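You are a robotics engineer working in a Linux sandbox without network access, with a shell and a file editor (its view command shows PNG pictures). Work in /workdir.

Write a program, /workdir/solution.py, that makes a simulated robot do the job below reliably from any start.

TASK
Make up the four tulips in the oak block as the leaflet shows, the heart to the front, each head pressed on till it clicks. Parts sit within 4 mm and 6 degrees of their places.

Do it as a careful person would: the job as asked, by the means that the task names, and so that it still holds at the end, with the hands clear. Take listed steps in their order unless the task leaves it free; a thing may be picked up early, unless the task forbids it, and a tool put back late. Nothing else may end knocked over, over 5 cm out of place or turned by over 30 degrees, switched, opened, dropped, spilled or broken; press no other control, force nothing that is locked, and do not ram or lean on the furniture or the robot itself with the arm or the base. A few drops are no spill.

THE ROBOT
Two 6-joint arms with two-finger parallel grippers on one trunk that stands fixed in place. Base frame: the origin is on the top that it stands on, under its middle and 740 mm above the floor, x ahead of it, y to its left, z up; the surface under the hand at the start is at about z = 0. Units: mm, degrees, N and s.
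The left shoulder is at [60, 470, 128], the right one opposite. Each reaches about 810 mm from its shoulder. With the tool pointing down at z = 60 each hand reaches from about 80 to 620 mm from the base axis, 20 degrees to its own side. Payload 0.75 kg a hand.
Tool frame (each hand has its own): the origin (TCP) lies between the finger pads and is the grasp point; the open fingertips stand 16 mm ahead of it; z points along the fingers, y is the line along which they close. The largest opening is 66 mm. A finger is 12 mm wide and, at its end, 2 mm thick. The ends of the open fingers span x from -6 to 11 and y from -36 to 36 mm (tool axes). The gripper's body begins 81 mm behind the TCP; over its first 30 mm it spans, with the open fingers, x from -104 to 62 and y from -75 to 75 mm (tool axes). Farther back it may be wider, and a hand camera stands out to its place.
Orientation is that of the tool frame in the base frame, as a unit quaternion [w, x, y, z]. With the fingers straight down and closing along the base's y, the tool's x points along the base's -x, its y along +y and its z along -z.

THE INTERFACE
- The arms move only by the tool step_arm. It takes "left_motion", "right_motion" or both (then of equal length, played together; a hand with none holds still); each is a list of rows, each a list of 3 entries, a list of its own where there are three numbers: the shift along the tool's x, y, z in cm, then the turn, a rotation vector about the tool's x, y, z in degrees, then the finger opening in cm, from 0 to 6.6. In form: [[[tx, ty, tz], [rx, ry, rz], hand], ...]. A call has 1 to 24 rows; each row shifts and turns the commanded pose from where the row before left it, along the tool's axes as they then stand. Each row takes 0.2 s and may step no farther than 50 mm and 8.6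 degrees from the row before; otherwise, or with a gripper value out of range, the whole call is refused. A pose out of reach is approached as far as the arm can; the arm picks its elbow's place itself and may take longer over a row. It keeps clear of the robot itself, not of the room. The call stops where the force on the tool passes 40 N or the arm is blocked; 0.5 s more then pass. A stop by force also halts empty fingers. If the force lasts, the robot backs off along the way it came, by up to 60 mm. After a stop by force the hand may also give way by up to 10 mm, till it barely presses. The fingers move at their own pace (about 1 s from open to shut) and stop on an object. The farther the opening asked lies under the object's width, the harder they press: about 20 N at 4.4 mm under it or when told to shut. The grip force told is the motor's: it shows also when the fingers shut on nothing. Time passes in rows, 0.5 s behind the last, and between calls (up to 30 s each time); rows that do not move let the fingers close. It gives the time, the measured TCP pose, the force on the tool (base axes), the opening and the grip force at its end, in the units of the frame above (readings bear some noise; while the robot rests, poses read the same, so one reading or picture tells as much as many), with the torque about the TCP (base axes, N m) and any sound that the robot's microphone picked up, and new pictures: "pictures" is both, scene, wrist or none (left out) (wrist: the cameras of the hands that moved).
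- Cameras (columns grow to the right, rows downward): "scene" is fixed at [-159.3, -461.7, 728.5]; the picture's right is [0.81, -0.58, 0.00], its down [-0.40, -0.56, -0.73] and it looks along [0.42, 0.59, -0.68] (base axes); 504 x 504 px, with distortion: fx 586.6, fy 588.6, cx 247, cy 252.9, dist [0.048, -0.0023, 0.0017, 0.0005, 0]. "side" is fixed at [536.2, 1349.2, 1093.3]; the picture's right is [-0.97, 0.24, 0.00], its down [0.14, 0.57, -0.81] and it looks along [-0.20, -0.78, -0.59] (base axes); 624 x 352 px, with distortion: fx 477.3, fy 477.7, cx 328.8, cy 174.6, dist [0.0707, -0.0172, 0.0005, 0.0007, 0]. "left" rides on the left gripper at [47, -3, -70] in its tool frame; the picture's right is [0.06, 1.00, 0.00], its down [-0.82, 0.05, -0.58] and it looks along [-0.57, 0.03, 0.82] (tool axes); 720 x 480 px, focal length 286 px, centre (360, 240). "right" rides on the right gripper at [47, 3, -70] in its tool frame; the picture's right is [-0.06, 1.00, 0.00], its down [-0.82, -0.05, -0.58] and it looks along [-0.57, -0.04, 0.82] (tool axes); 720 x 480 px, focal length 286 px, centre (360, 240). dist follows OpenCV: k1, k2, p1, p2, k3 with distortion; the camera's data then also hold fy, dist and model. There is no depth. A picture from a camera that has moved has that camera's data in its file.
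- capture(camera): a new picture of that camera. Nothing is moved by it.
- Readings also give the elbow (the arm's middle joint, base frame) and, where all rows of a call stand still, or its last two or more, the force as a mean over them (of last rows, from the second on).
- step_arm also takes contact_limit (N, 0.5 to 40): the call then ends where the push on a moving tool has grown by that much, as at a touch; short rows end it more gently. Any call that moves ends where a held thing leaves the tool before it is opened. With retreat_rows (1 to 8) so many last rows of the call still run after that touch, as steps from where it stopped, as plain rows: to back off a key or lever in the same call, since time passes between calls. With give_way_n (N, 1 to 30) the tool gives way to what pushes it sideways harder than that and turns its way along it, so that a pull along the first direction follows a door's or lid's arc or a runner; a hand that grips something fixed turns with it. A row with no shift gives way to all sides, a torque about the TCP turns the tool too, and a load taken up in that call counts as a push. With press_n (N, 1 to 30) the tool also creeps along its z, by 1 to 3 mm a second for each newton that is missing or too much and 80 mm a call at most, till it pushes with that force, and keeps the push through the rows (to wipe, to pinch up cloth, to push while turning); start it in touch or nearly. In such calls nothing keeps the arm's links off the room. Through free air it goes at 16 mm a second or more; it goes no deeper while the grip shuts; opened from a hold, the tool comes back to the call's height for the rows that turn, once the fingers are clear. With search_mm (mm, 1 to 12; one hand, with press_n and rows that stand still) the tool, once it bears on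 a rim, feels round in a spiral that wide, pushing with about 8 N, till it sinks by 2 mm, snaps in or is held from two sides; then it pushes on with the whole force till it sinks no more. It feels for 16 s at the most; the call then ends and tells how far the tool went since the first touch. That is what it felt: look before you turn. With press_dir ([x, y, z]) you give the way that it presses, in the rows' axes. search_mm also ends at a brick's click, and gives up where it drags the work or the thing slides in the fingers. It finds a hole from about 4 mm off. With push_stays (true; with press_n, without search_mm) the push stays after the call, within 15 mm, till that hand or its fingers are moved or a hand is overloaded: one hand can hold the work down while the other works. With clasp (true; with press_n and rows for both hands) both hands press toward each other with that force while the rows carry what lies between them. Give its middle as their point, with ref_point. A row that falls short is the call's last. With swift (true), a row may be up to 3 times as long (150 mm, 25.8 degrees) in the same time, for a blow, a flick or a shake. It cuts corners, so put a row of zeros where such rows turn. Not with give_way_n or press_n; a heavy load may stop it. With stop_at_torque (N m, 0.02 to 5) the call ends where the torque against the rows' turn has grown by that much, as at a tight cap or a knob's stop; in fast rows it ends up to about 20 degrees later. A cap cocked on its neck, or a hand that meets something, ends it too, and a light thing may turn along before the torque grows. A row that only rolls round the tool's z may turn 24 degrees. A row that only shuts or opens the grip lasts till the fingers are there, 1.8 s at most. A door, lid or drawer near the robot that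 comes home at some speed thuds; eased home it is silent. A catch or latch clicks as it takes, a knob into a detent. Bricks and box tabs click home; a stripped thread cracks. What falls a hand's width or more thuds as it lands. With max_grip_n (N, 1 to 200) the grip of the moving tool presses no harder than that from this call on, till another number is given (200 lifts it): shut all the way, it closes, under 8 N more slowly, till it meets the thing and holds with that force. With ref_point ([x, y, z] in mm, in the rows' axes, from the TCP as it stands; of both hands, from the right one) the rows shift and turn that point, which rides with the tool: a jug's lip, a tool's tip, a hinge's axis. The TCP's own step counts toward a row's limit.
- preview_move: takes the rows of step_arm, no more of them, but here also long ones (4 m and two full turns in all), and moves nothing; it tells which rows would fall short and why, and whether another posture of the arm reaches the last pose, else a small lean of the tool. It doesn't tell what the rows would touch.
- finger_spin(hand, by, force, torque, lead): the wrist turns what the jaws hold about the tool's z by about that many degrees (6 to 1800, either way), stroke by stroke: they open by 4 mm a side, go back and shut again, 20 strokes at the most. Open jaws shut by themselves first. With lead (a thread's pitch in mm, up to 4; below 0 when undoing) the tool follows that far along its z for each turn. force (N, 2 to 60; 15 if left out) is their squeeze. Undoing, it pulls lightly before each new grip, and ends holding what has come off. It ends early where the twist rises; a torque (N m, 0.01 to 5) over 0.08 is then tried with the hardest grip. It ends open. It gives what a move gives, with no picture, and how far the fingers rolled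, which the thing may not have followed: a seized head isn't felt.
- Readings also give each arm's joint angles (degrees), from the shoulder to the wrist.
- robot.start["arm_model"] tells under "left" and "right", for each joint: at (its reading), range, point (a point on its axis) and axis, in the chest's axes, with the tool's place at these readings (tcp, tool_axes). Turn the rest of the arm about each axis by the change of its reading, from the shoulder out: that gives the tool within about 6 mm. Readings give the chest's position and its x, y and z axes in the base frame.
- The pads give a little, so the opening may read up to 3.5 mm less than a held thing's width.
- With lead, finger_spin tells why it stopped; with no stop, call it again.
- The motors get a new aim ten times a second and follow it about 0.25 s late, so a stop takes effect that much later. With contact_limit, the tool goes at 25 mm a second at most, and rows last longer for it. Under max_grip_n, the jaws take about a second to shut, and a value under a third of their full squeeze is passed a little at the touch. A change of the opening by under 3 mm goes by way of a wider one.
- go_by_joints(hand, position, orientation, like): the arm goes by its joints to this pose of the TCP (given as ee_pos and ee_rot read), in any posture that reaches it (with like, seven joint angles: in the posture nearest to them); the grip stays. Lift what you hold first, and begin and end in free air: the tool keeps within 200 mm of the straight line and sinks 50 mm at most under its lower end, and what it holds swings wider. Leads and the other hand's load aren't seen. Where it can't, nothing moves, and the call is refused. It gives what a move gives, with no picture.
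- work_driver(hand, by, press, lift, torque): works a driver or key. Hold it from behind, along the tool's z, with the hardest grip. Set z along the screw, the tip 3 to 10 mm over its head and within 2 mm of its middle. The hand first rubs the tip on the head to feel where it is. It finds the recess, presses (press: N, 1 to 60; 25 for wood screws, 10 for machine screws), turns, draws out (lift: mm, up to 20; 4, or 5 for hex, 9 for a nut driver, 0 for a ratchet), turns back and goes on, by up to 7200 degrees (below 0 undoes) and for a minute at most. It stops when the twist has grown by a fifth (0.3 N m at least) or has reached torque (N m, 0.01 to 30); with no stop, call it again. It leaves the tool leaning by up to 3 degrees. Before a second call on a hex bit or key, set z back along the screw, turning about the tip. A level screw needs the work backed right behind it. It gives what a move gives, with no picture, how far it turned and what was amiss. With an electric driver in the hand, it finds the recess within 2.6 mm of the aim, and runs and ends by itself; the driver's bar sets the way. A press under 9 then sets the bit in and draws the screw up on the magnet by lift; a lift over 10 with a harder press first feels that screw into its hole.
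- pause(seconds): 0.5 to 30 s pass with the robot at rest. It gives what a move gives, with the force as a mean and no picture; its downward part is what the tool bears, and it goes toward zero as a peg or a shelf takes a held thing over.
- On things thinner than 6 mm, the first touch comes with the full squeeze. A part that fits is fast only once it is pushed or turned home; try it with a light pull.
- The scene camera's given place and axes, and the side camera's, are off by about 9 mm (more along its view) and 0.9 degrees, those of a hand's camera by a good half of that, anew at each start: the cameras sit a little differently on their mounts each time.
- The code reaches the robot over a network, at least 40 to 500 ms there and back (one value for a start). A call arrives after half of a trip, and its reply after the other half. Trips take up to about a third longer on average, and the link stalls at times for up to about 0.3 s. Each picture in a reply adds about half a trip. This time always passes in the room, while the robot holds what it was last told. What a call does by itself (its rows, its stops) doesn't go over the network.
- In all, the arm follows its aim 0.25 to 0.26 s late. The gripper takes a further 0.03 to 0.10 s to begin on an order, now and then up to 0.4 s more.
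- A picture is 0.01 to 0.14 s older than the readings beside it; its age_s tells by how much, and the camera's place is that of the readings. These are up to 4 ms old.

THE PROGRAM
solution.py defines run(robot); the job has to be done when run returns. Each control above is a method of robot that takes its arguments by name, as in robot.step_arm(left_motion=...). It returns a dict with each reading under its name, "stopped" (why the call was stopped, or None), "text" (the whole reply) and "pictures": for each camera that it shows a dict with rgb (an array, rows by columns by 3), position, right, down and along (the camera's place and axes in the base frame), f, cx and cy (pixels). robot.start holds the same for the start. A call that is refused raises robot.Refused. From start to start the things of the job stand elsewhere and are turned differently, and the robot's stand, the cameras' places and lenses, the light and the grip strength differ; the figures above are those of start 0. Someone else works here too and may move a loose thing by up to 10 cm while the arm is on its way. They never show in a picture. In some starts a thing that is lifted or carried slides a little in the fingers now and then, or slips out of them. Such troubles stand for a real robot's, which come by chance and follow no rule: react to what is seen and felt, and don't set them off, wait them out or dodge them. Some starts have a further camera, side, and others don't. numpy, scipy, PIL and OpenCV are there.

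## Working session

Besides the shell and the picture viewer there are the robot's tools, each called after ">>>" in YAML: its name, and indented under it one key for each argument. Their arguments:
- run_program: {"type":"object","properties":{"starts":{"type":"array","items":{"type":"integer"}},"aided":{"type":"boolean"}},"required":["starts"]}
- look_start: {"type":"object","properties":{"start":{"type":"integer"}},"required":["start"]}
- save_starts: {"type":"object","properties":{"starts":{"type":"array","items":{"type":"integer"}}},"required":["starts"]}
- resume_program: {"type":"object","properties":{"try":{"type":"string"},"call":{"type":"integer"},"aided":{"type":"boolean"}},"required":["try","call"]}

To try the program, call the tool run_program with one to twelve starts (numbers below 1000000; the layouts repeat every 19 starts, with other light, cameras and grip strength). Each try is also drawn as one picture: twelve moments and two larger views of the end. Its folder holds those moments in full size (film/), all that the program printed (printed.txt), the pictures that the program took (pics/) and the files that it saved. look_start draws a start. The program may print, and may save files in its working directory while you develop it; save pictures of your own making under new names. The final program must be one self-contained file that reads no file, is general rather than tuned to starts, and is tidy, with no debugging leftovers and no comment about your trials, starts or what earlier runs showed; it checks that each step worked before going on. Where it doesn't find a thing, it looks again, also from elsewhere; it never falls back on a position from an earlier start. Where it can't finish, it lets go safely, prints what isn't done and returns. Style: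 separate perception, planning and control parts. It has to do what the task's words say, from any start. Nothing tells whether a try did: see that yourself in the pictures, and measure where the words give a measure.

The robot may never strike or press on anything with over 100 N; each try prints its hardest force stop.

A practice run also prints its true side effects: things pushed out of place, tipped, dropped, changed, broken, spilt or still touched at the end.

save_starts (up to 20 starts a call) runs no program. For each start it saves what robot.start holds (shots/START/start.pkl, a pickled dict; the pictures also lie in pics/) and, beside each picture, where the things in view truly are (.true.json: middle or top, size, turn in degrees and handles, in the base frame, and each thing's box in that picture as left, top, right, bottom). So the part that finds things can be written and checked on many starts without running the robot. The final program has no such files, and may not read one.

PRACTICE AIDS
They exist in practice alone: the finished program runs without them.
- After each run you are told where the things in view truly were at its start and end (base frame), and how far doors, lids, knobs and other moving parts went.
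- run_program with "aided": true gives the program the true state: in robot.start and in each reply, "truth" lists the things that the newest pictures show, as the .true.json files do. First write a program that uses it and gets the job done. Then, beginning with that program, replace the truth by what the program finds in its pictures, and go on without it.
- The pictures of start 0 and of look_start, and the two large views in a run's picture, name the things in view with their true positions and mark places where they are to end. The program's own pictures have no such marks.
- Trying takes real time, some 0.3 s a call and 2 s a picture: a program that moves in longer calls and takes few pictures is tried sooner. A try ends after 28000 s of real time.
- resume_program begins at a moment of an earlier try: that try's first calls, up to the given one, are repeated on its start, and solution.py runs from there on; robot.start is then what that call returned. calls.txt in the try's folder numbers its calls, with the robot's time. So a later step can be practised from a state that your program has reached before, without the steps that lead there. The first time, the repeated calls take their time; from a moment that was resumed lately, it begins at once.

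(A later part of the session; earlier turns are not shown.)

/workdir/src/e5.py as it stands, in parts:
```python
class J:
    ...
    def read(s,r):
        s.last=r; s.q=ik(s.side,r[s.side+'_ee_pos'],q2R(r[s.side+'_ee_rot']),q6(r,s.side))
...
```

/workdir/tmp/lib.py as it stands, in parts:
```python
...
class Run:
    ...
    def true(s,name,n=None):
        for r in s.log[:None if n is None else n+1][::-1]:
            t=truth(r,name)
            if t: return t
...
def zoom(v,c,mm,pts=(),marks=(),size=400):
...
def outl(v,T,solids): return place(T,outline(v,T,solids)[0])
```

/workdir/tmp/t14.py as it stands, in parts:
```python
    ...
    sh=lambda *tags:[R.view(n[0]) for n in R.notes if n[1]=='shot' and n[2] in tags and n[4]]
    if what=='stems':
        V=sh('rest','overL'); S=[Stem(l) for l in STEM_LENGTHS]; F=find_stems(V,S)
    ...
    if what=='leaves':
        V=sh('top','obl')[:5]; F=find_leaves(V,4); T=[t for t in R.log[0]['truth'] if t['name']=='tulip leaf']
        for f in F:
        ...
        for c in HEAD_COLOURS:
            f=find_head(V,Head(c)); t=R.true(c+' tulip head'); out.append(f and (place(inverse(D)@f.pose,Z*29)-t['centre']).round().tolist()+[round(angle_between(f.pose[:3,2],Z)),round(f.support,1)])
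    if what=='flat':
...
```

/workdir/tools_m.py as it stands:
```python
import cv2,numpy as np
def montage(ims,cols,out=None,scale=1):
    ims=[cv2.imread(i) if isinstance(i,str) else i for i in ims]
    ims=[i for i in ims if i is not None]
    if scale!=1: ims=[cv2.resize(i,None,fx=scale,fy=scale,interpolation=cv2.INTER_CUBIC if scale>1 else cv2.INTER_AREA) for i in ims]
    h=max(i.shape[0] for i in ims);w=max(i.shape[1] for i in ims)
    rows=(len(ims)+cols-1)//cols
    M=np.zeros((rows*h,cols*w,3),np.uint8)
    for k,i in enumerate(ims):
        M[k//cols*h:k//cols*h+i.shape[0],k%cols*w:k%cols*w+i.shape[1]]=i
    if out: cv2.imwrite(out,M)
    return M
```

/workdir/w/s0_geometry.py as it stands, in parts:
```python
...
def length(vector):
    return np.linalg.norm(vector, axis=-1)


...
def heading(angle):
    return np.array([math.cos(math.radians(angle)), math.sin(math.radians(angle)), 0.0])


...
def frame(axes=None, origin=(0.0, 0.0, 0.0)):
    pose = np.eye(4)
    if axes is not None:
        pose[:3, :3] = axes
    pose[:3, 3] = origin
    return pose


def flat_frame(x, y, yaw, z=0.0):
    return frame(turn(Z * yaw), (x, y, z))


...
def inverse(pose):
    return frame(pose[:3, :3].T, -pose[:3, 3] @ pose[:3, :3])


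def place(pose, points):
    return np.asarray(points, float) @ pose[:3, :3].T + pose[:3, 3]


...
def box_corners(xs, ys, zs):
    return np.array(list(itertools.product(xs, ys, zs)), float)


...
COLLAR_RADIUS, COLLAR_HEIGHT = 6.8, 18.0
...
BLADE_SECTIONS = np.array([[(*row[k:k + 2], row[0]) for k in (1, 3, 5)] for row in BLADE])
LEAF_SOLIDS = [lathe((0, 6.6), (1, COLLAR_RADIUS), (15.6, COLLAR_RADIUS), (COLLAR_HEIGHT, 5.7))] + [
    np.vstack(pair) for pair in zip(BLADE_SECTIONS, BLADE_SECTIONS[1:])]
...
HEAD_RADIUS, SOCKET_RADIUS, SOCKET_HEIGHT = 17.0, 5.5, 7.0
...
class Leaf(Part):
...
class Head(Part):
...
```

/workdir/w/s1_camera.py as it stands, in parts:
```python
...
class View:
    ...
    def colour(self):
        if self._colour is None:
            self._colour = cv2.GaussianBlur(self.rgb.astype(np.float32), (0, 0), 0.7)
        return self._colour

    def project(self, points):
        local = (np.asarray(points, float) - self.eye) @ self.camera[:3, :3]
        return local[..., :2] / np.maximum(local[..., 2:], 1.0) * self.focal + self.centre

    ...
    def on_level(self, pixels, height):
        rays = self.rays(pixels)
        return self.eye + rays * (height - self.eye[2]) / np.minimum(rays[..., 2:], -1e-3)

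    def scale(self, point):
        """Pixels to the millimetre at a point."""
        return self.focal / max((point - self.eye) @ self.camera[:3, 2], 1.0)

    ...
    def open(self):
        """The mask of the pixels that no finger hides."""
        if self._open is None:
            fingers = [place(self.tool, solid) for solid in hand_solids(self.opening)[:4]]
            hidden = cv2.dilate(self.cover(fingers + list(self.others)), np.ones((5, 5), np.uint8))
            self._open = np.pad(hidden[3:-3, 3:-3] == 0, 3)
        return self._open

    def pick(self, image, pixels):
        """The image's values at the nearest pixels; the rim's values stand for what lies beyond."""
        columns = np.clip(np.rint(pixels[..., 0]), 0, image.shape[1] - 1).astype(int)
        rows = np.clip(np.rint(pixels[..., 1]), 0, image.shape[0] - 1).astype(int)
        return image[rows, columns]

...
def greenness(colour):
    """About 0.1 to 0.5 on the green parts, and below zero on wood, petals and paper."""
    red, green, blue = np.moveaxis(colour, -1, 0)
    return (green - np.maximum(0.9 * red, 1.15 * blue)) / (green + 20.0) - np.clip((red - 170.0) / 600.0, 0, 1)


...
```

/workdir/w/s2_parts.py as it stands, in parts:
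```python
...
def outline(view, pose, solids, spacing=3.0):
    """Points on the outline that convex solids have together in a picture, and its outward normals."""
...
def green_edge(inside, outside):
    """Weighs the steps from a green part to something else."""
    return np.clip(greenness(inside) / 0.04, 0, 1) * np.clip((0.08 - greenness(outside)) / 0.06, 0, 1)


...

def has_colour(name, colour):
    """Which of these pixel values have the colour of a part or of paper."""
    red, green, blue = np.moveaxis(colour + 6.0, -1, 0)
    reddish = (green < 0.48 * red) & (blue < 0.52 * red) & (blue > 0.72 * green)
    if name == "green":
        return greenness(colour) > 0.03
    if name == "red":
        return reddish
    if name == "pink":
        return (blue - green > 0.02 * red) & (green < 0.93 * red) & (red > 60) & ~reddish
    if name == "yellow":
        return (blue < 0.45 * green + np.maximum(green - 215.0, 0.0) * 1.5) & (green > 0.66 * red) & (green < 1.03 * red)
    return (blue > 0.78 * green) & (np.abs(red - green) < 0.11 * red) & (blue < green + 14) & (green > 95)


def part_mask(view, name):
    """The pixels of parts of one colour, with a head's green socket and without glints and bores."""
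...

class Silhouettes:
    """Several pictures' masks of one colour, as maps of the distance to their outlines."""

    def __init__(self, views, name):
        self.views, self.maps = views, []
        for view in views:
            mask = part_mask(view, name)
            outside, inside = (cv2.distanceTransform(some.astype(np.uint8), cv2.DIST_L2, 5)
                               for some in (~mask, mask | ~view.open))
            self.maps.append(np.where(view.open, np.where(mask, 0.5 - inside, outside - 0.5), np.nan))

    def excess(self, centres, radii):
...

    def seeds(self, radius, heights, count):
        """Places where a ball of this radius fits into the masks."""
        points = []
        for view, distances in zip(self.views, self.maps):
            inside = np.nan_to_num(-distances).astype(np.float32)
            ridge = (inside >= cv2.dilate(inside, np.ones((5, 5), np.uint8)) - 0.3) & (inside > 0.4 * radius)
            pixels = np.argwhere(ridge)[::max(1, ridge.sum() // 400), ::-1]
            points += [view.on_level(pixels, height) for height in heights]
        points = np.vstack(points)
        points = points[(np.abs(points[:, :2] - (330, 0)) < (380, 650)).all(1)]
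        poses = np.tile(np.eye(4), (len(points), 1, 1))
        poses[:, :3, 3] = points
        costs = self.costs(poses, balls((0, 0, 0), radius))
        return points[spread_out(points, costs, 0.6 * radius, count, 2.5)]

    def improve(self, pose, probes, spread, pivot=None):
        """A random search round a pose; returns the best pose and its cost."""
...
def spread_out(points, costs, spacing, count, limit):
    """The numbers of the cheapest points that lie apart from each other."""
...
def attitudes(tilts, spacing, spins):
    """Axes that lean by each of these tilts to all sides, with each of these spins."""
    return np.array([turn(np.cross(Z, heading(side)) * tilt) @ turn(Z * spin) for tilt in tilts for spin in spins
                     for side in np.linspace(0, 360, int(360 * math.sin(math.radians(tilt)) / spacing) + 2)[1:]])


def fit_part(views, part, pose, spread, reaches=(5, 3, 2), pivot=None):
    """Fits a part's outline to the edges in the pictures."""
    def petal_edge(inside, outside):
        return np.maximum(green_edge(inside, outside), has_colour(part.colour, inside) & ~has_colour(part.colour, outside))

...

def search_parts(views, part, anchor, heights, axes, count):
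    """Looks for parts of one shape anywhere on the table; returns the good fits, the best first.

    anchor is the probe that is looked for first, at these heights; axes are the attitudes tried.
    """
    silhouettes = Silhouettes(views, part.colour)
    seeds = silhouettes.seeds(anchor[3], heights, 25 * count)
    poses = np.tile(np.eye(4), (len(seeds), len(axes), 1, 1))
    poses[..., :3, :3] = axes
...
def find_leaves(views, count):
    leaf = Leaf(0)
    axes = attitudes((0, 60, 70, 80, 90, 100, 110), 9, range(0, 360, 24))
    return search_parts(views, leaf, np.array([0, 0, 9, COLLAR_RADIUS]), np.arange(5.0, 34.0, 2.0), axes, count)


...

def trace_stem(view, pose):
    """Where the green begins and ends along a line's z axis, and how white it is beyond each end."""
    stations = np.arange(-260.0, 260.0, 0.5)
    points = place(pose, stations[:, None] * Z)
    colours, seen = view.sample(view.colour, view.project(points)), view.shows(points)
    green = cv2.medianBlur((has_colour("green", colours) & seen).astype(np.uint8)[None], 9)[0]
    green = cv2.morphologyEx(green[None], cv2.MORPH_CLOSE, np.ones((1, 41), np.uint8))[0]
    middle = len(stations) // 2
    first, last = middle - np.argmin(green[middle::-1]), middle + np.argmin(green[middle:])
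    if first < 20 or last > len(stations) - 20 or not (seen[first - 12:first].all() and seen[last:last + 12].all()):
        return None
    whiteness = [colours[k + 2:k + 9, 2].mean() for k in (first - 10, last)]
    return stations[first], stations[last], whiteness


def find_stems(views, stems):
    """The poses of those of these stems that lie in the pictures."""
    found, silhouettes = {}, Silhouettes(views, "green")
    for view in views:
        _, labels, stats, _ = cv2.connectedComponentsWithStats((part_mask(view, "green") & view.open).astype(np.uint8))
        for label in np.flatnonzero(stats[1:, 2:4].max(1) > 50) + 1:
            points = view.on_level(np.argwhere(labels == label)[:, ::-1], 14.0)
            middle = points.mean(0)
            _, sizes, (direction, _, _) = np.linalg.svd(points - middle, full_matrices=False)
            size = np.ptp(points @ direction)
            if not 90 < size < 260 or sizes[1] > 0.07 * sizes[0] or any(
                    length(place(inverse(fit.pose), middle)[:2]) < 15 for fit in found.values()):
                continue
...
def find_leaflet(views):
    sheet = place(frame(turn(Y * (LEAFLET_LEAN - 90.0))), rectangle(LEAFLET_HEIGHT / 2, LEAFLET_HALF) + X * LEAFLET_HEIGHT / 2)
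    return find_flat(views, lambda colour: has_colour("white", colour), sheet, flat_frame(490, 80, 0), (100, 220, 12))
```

View /workdir/tmp/a.png

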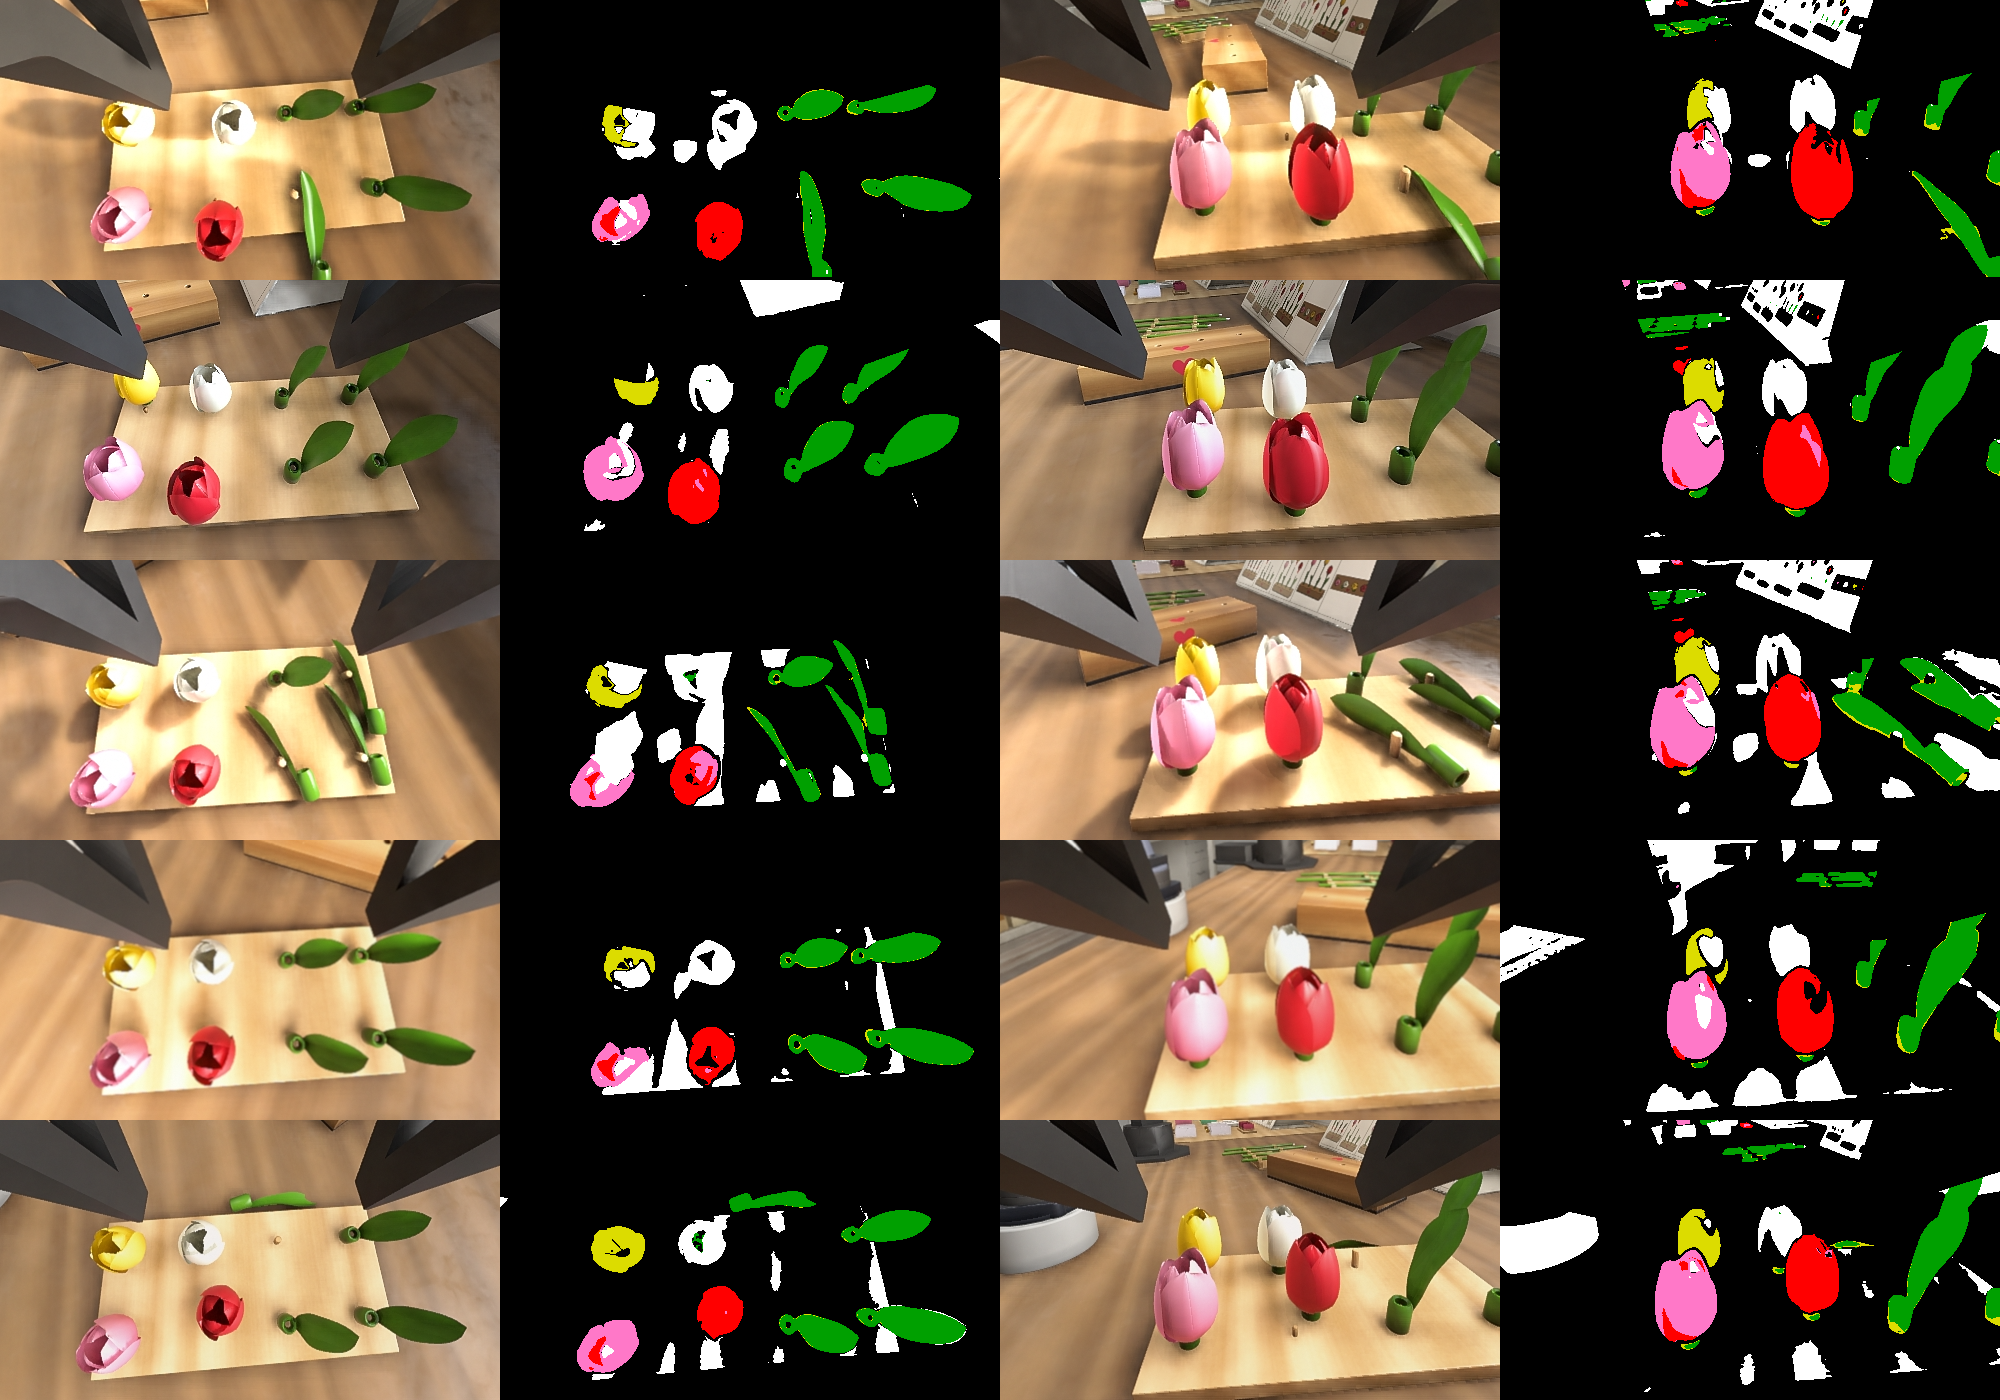

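```bash
cd /workdir; python3 - <<'E'
import re
p='w/s2_parts.py'; s=open(p).read()
a=s.index('def has_colour'); b=s.index('class Silhouettes')
s=s[:a]+'''def is_green(colour):
    return greenness(colour) > 0.03


def paleness(colour):
    """0 on wood and coloured things, rising to 1 on white ones."""
    brightest = colour.max(-1)
    return np.clip((colour.min(-1) / (brightest + 1.0) - 0.62) / 0.25, 0, 1) * np.clip((brightest - 70.0) / 40.0, 0, 1)


def petal_likeness(name, colour):
    """How much pixel values look like petals of this colour, from 0 to 1. Glints count a little."""
    red, green, blue = np.moveaxis(colour + 6.0, -1, 0)
    reddish = (green < 0.48 * red) & (blue < 0.52 * red) & (blue > 0.72 * green)
    pinkish = (blue - green > 0.02 * red) & (green < 0.93 * red) & (red > 60) & ~reddish
    yellowish = (blue < 0.45 * green + np.maximum(green - 215.0, 0.0) * 1.5) & (green > 0.66 * red) & (green < 1.03 * red)
    if name == "white":
        return paleness(colour) * ~pinkish
    own = {"red": reddish + 0.4 * pinkish, "pink": pinkish + 0.4 * reddish, "yellow": yellowish}[name]
    return np.maximum(own, 0.5 * paleness(colour) * (red > 230))


def green_mask(view):
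    """The pixels of green parts, without their glints and bores."""
    mask = cv2.morphologyEx(is_green(view.colour).astype(np.uint8), cv2.MORPH_CLOSE, np.ones((2, 2), np.uint8))
    _, labels, stats, _ = cv2.connectedComponentsWithStats(1 - mask, connectivity=4)
    return (mask > 0) | (stats[:, cv2.CC_STAT_AREA] < 150)[labels]


'''+s[b:]
s=s.replace('''    """Several pictures' masks of one colour, as maps of the distance to their outlines."""

    def __init__(self, views, name):''','''    """Several pictures' green masks, as maps of the distance to their outlines."""

    def __init__(self, views):''').replace('mask = part_mask(view, name)','mask = green_mask(view)')
s=s.replace('def seeds(self, radius, heights, count):\n        """Places where a ball of this radius fits into the masks."""','def seeds(self, radius, heights, region, count):\n        """Places in a region where a ball of this radius fits into the masks."""')
s=s.replace('''            pixels = np.argwhere(ridge)[::max(1, ridge.sum() // 400), ::-1]
''','''            pixels = np.argwhere(ridge)[:, ::-1]
            pixels = pixels[region(view.on_level(pixels, 15.0))]
            pixels = pixels[::max(1, len(pixels) // 600)]
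''').replace("        points = points[(np.abs(points[:, :2] - (330, 0)) < (380, 650)).all(1)]\n","")
s=s.replace('np.maximum(green_edge(inside, outside), has_colour(part.colour, inside) & ~has_colour(part.colour, outside))','np.maximum(green_edge(inside, outside), np.clip(4 * (petal_likeness(part.colour, inside) - petal_likeness(part.colour, outside)), 0, 1))')
a=s.index('def search_parts'); b=s.index('def trace_stem')
s=s[:a]+'''def find_leaves(views, region, count):
    """Looks for leaves that stand or lie in a region; returns the good fits, the best first."""
    leaf, silhouettes = Leaf(0), Silhouettes(views)
    collar = frame(origin=Z * COLLAR_HEIGHT / 2)
    seeds = silhouettes.seeds(COLLAR_RADIUS, np.arange(5.0, 34.0, 2.0), region, 25 * count)
    axes = attitudes((0, 60, 70, 80, 90, 100, 110), 9, range(0, 360, 24))
    signature = leaf.probes[[0, -1, -5, -6], :3]
    guesses = []
    for seed in seeds:
        poses = np.tile(frame(origin=seed), (len(axes), 1, 1))
        poses[:, :3, :3] = axes
        poses = poses @ inverse(collar)
        for probes, keep in ((leaf.probes[-1:], 300), (leaf.probes, 12)):
            costs = silhouettes.costs(poses, probes)
            order = np.argsort(costs)[:keep]
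            poses, costs = poses[order], costs[order]
        guesses += zip(poses, costs)

    def distinct(guesses, spacing, most):
        keys = np.array([place(pose, signature).ravel() for pose, _ in guesses])
        return [guesses[k][0] for k in spread_out(keys, np.array([cost for _, cost in guesses]), spacing, most, 2.6)]

    found = []
    while len(found) < count and guesses:
        rough = [silhouettes.improve(pose, leaf.probes, [5, 5, 14, 2, 2, 2], pose @ collar) for pose in distinct(guesses, 14.0, 8)]
        rough = [(pose, cost) for pose, cost in rough if place(pose, leaf.bulk[:, :3])[:, 2].min() > -7]
        fits = [fit_part(views, leaf, pose, [3, 3, 6, 2, 2, 2], pivot=pose @ collar) for pose in distinct(rough, 6.0, 4)]
        best = max(fits, key=lambda fit: fit.support, default=None)
        if not best or best.support < 0.4 or sum(len(marks.points) > 12 for marks in best.marks) < 2:
            break
        found.append(best)
        taken = place(best.pose, leaf.bulk[:, :3])
        guesses = [(pose, cost) for pose, cost in guesses
                   if np.median(length(place(pose, leaf.probes[:, :3])[:, None] - taken).min(1)) > 6
                   and length(place(pose, Z * 9)[None] - taken).min() > 7]
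    return found


def find_head(views, head, region):
    """Looks for a head that stands or lies in a region; returns its fit or None."""
    images = [np.where(view.open, petal_likeness(head.colour, view.colour), np.nan) for view in views]
    grid = box_corners(np.arange(0.0, 700.0, 4.0), np.arange(-600.0, 600.0, 4.0), (17.0, 28.0, 39.0))
    grid, scores, middle = grid[region(grid)], 0.0, frame(origin=head.probes[2, :3])
    circle = np.array([heading(angle)[:2] for angle in range(0, 360, 36)])
    for view, image in zip(views, images):
        pixels, scales = view.project(grid)[:, None], view.focal / length(grid - view.eye)[:, None, None]
        inner, outer = (np.nan_to_num(view.pick(image, pixels + scales * ring), nan=0.3).mean(1)
                        for ring in (np.vstack([circle * 13, circle[::2] * 6]), circle * 31))
        scores = scores + (inner - outer) / len(views)

    def contrast(pose):
        """How much more like petals the pictures are just inside the head's outline than outside."""
        steps = [np.zeros(20)]
        for view, image in zip(views, images):
            points, normals = outline(view, pose, head.solids, 8.0)
            pixels, band = view.project(place(pose, points)), 3.5 * view.scale(pose[:3, 3]) * normals
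            green = is_green(view.pick(view.colour, pixels - band))
            steps.append(np.where(points[:, 2] < SOCKET_HEIGHT - 1.1, 2.0 * green,
                                  view.pick(image, pixels - band) - view.pick(image, pixels + band)))
        return np.nanmean(np.concatenate(steps))

    fits = []
    for seed in grid[spread_out(grid, -scores, 25.0, 2, -0.15)]:
        lying = max((frame(axes, seed) @ inverse(middle) for axes in attitudes((80, 95), 15, [0])), key=contrast)
        for pose in (frame(origin=seed) @ inverse(middle), lying):
            fits.append(fit_part(views, head, pose, [3, 3, 0.01, 3, 3, 3], (8, 5, 3, 2), pose @ middle))
    best = max(fits, key=lambda fit: contrast(fit.pose), default=None)
    return best and best._replace(support=contrast(best.pose)) if best and contrast(best.pose) > 0.15 else None


'''+s[b:]
s=s.replace('has_colour("green", colours)','is_green(colours)').replace('Silhouettes(views, "green")','Silhouettes(views)').replace('part_mask(view, "green")','green_mask(view)').replace('lambda colour: has_colour("white", colour)','paleness')
open(p,'w').write(s)
p='tmp/t14.py'; s=open(p).read()
s=s.replace("    if what=='stems':","    bc=R.true('peg board')['centre']; region=lambda P:(np.abs(P[:,:2]-bc[:2])<(190,135)).all(1)\n    if what=='stems':").replace('find_leaves(V,4)','find_leaves(V,region,4)').replace('find_head(V,Head(c))','find_head(V,Head(c),region)')
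open(p,'w').write(s)
E
python3 tmp/t14.py heads; python3 tmp/t14.py leaves
```

```text
_start0 2.1s [[3, 0, 2, 4, (0.7)], [3, -0, 1, 2, (0.6)], [3, -0, 1, 3, (0.7)], [3, 0, 2, 3, (0.8)]]
start10 1.9s [[-1, 1, 3, 3, (0.7)], [-1, -0, -0, 1, (0.6)], [-1, 0, 1, 4, (0.7)], [-1, -0, -0, 1, (0.8)]]
start11 1.9s [[-1, -1, -0, 3, (0.4)], [-1, -0, 0, 4, (0.5)], [-2, 1, 0, 2, (0.5)], [-2, 1, -0, 1, (0.6)]]
start12 1.9s [[1, -0, 2, 4, (0.8)], [1, -0, -2, 3, (0.4)], [0, 0, -1, 7, (0.7)], [2, 0, -1, 4, (0.8)]]
_start2 1.9s [[0, -0, 2, 3, (0.8)], [-1, -1, 1, 1, (0.6)], [-1, -0, 1, 3, (0.7)], [-1, -1, -0, 2, (0.8)]]
_start3 1.9s [[1, -1, 2, 2, (0.7)], [0, -0, -0, 2, (0.6)], [0, -0, 0, 4, (0.7)], [2, -0, 0, 1, (0.7)]]
_start4 1.9s [[-1, 0, 3, 2, (0.8)], [-1, 0, 1, 2, (0.6)], [-0, 1, 4, 4, (0.7)], [-2, -0, 2, 1, (0.8)]]
_start5 2.0s [[-4, -0, -0, 2, (0.6)], [-3, 0, 2, 12, (0.5)], [-4, 0, 0, 1, (0.5)], [-3, -0, -3, 6, (0.6)]]
_start6 2.0s [[0, 1, 4, 4, (0.7)], [-1, -1, 1, 3, (0.6)], [0, -0, 1, 2, (0.7)], [-0, 0, 1, 1, (0.8)]]
_start7 1.9s [[0, -1, 3, 6, (0.8)], [1, -0, 1, 1, (0.6)], [1, -1, 1, 4, (0.7)], [1, -1, 2, 4, (0.7)]]
_start8 2.0s [[3, -1, 4, 2, (0.6)], [3, 1, 4, 11, (0.3)], [2, -0, 2, 4, (0.6)], [3, 1, 3, 8, (0.6)]]
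_start9 2.0s [[2, -1, 2, 3, (0.6)], [1, -2, -1, 5, (0.5)], [2, -2, 1, 5, (0.7)], [1, -1, 1, 1, (0.7)]]
_start1 1.9s [[-0, -1, 2, 3, (0.8)], [-1, -1, -1, 3, (0.5)], [-1, 1, 1, 1, (0.8)], [0, -0, -1, 2, (0.7)]]
_start0 2.1s [[3, 3, 3, 0.92], [4, 3, 3, 0.89], [4, 3, 3, 0.82], [4, 77, 78, 0.78]]
start10 2.1s [[2, 103, 103, 0.84], [2, 103, 103, 0.84], [2, 103, 103, 0.84], [2, 103, 103, 0.84]]
start11 2.1s [[2, 3, 3, 0.87], [2, 3, 3, 0.86], [2, 3, 3, 0.86], [2, 3, 3, 0.86]]
start12 2.1s [[2, 3, 3, 0.89], [2, 3, 3, 0.88], [2, 3, 3, 0.85], [3, 3, 3, 0.85]]
_start2 2.1s [[1, 3, 3, 0.94], [2, 76, 76, 0.91], [1, 3, 3, 0.9], [2, 3, 3, 0.85]]
_start3 2.0s [[1, 3, 3, 0.91], [2, 3, 3, 0.82], [1, 3, 3, 0.81], [2, 81, 81, 0.72]]
_start4 2.0s [[4, 74, 74, 0.78], [3, 3, 3, 0.76], [4, 3, 3, 0.73], [4, 80, 81, 0.63]]
_start5 2.1s [[4, 3, 3, 0.84], [4, 3, 3, 0.83], [4, 3, 3, 0.82], [3, 67, 67, 0.82]]
_start6 2.1s [[2, 3, 3, 0.87], [2, 3, 3, 0.85], [2, 3, 3, 0.8], [1, 77, 78, 0.75]]
_start7 2.0s [[3, 2, 3, 0.85], [3, 3, 3, 0.76], [3, 4, 3, 0.74], [3, 4, 3, 0.74]]
_start8 2.1s [[4, 82, 83, 0.79], [4, 85, 85, 0.79], [5, 79, 79, 0.7], [4, 82, 83, 0.79]]
_start9 2.0s [[2, 80, 81, 0.88], [2, 3, 3, 0.87], [2, 3, 3, 0.86], [2, 3, 3, 0.85]]
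_start1 2.1s [[1, 3, 3, 0.86], [1, 3, 3, 0.83], [1, 74, 73, 0.81], [1, 74, 73, 0.81]]
```

```bash
cd /workdir; python3 - <<'E'
p='w/s2_parts.py'; s=open(p).read()
a=s.index('    found = []\n    while len(found) < count and guesses'); b=s.index('def find_head')
s=s[:a]+'''    def is_new(pose):
        spine = np.vstack([Z * 9, BLADE_SECTIONS[2::2, 1]])
        return all(np.sort(length(place(pose, spine)[:, None] - place(fit.pose, spine)).min(1))[1] > 7 for fit in found)

    found = []
    for _ in range(count + 2):
        tried = distinct(guesses, 14.0, 8)
        rough = [silhouettes.improve(pose, leaf.probes, [5, 5, 14, 2, 2, 2], pose @ collar) for pose in tried]
        rough = [(pose, cost) for pose, cost in rough if is_new(pose) and place(pose, leaf.bulk[:, :3])[:, 2].min() > -7]
        fits = [fit_part(views, leaf, pose, [3, 3, 6, 2, 2, 2], pivot=pose @ collar) for pose in distinct(rough, 6.0, 4)]
        for fit in sorted(fits, key=lambda fit: -fit.support):
            if fit.support > 0.55 and sum(len(marks.points) > 12 for marks in fit.marks) >= 2 and is_new(fit.pose):
                found.append(fit)
        guesses = [(pose, cost) for pose, cost in guesses if is_new(pose) and not any(pose is other for other in tried)]
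        if len(found) >= count:
            break
    return sorted(found, key=lambda fit: -fit.support)[:count]


'''+s[b:]
s=s.replace('''    best = max(fits, key=lambda fit: contrast(fit.pose), default=None)
    return best and best._replace(support=contrast(best.pose)) if best and contrast(best.pose) > 0.15 else None
''','''    fits = [fit._replace(support=contrast(fit.pose)) for fit in fits]
    return max((fit for fit in fits if fit.support > 0.15), key=lambda fit: fit.support, default=None)
''')
open(p,'w').write(s)
E
python3 tmp/t14.py leaves
```

```text
_start0 1.0s [[3, 3, 3, 0.92], [4, 3, 3, 0.89], [4, 3, 3, 0.82], [4, 77, 78, 0.78]]
start10 1.0s [[2, 103, 103, 0.84], [1, 3, 3, 0.84], [2, 75, 77, 0.81], [1, 3, 3, 0.79]]
start11 1.0s [[2, 3, 3, 0.87], [2, 3, 3, 0.86], [1, 3, 3, 0.82], [1, 3, 3, 0.79]]
start12 1.0s [[2, 3, 3, 0.89], [2, 3, 3, 0.88], [2, 3, 3, 0.85], [3, 3, 3, 0.85]]
_start2 1.0s [[1, 3, 3, 0.94], [2, 76, 76, 0.91], [1, 3, 3, 0.9], [2, 3, 3, 0.85]]
_start3 1.0s [[1, 3, 3, 0.91], [2, 3, 3, 0.82], [1, 3, 3, 0.81], [2, 81, 81, 0.72]]
_start4 1.0s [[4, 74, 74, 0.78], [3, 3, 3, 0.76], [4, 3, 3, 0.73], [4, 80, 81, 0.63]]
_start5 1.0s [[4, 3, 3, 0.84], [4, 3, 3, 0.83], [4, 3, 3, 0.82], [3, 67, 67, 0.82]]
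_start6 1.0s [[2, 3, 3, 0.87], [2, 3, 3, 0.85], [2, 3, 3, 0.8], [1, 77, 78, 0.75]]
_start7 1.3s [[3, 2, 3, 0.85], [3, 3, 3, 0.77], [3, 4, 3, 0.74], [3, 3, 3, 0.68]]
_start8 2.8s [[4, 82, 83, 0.79], [4, 85, 85, 0.79], [5, 79, 79, 0.7]]
_start9 1.3s [[2, 80, 81, 0.88], [2, 3, 3, 0.87], [2, 3, 3, 0.86], [2, 3, 3, 0.85]]
_start1 1.0s [[1, 3, 3, 0.86], [1, 3, 3, 0.83], [1, 74, 73, 0.81], [1, 3, 3, 0.78]]
```

View /workdir/tmp/a.png

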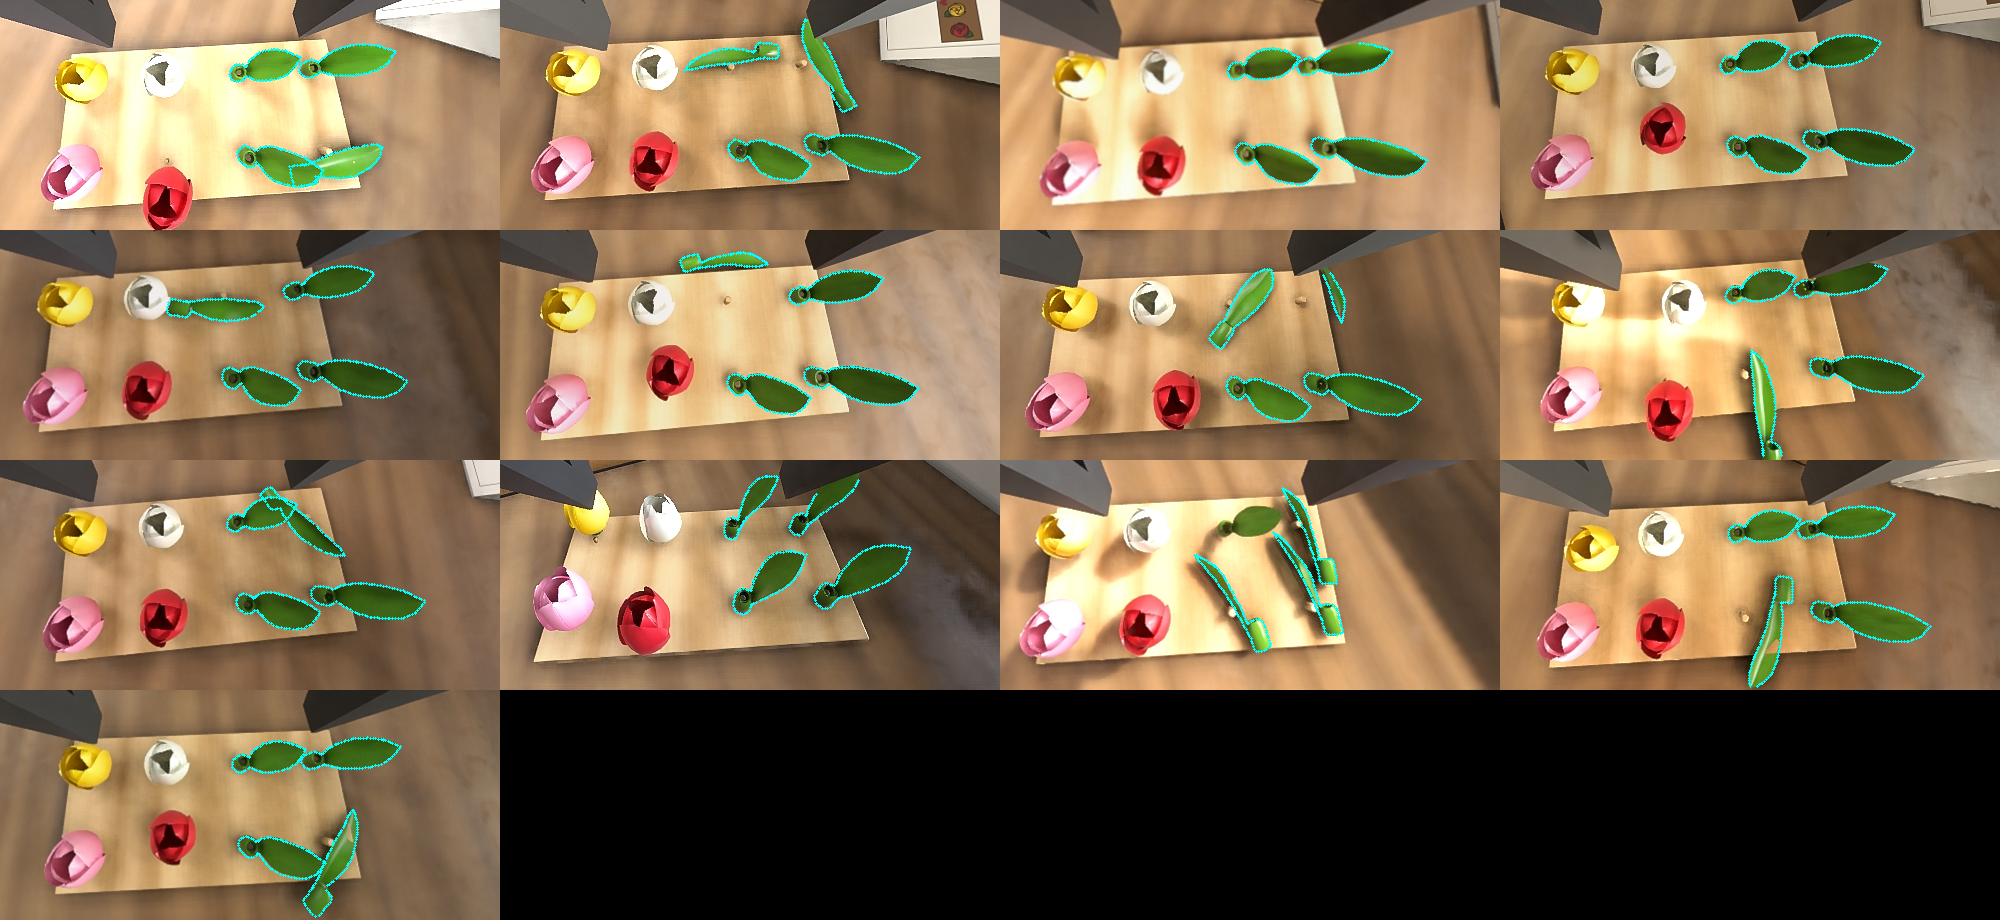

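```bash
cd /workdir; cat > tmp/t16.py <<'E'
exec(open('tmp/lib.py').read())
R=Run('010_start8'); sh=lambda *tags:[R.view(n[0]) for n in R.notes if n[1]=='shot' and n[2] in tags and n[4]]
V=sh('top','obl')[:5]; T=[t for t in R.log[0]['truth'] if t['name']=='tulip leaf']; print([(t['centre'],t['yaw'],t['tilt']) for t in T])
t=[t for t in T if t['tilt']<10][0]; tb=R.true('oak block'); D=R.block@inverse(flat_frame(*tb['centre'][:2],tb['yaw']))
P=D@flat_frame(*t['centre'][:2],t['yaw']+90,t['centre'][2])@frame(origin=(-11.5,1,-41)); leaf=Leaf(0); S=Silhouettes(V)
print(S.costs(P[None],leaf.probes)); Q,c=S.improve(P,leaf.probes,[5,5,14,2,2,2]); print(c); f=fit_part(V,leaf,Q,[3,3,6,2,2,2]); print(f.support)
bc=R.true('peg board')['centre']; region=lambda P:(np.abs(P[:,:2]-bc[:2])<(190,135)).all(1)
sd=S.seeds(COLLAR_RADIUS,np.arange(5,34.,2),region,100); print(len(sd),np.sort(length(sd-place(Q,Z*9)))[:3])
montage([zoom(v,place(Q,Z*30),70,[outl(v,f.pose,LEAF_SOLIDS)],f.marks,300) for v in V],5,'tmp/a.png')
E
python3 tmp/t16.py
```

```text
[([408.0, -252.0, 51.0], -110.0, 3), ([377.0, -299.0, 20.0], 97.0, 85), ([463.0, -279.0, 19.0], 15.0, 83), ([442.0, -311.0, 18.0], 6.0, 79)]
[1.94]
0.8839563720549355
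0.7845528455284553
100 [1.63 5.32 9.52]
```

View /workdir/tmp/a.png

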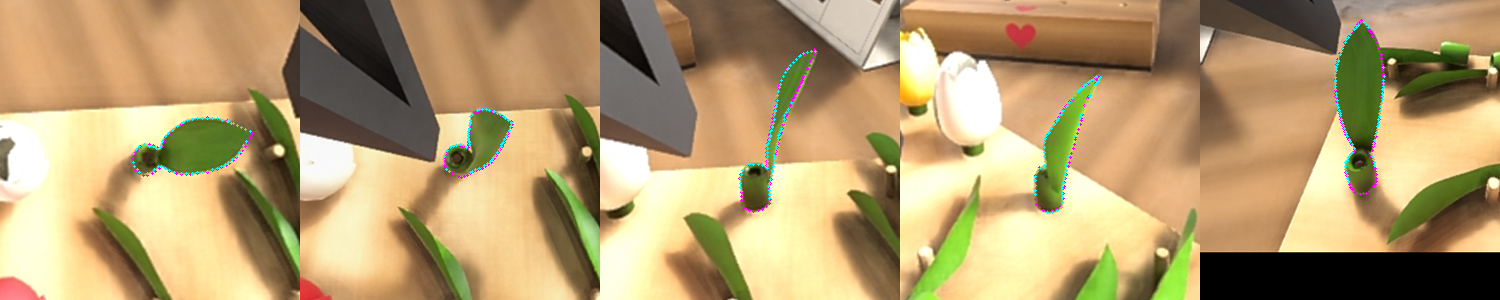

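```bash
cd /workdir; python3 - <<'E'
p='w/s2_parts.py'; s=open(p).read()
s=s.replace('''    axes = attitudes((0, 60, 70, 80, 90, 100, 110), 9, range(0, 360, 24))
''','''    standing, lying = attitudes([0], 9, range(0, 360, 10)), attitudes(range(60, 111, 10), 9, range(0, 360, 24))
''').replace("    for seed in seeds:\n        poses = np.tile(frame(origin=seed)","    for seed, axes in itertools.product(seeds, (standing, lying)):\n        poses = np.tile(frame(origin=seed)").replace("((leaf.probes[-1:], 300), (leaf.probes, 12))","((leaf.probes[-6:-4], 250), (leaf.probes, 8))")
open(p,'w').write(s)
E
python3 tmp/t14.py leaves | cut -c1-110
```

```text
_start0 1.2s [[3, 3, 3, 0.92], [3, 3, 3, 0.89], [4, 3, 3, 0.82], [4, 77, 78, 0.78]]
start10 1.5s [[2, 103, 103, 0.84], [1, 3, 3, 0.83], [2, 75, 77, 0.81], [1, 3, 3, 0.79]]
start11 1.2s [[2, 3, 3, 0.88], [2, 3, 3, 0.86], [1, 3, 3, 0.82], [1, 3, 3, 0.8]]
start12 1.2s [[2, 3, 3, 0.89], [2, 3, 3, 0.88], [3, 3, 3, 0.85], [2, 3, 3, 0.85]]
_start2 1.2s [[1, 3, 3, 0.94], [2, 76, 76, 0.91], [1, 3, 3, 0.9], [2, 3, 3, 0.85]]
_start3 1.5s [[1, 3, 3, 0.9], [2, 3, 3, 0.82], [1, 3, 3, 0.81], [2, 81, 81, 0.71]]
_start4 1.2s [[4, 74, 74, 0.78], [3, 3, 3, 0.76], [4, 3, 3, 0.73], [4, 80, 81, 0.63]]
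_start5 1.2s [[4, 3, 3, 0.84], [4, 3, 3, 0.83], [4, 3, 3, 0.82], [3, 67, 67, 0.82]]
_start6 1.2s [[2, 3, 3, 0.87], [2, 3, 3, 0.85], [2, 3, 3, 0.8], [1, 77, 78, 0.75]]
_start7 1.1s [[3, 2, 3, 0.85], [3, 3, 3, 0.76], [3, 4, 3, 0.74], [3, 3, 3, 0.7]]
_start8 2.7s [[4, 82, 83, 0.79], [4, 85, 85, 0.79], [4, 3, 3, 0.78], [5, 79, 79, 0.72]]
_start9 1.2s [[2, 80, 81, 0.88], [2, 3, 3, 0.87], [2, 3, 3, 0.87], [2, 3, 3, 0.85]]
_start1 1.2s [[1, 3, 3, 0.86], [1, 3, 3, 0.83], [1, 74, 73, 0.81], [1, 3, 3, 0.78]]
```

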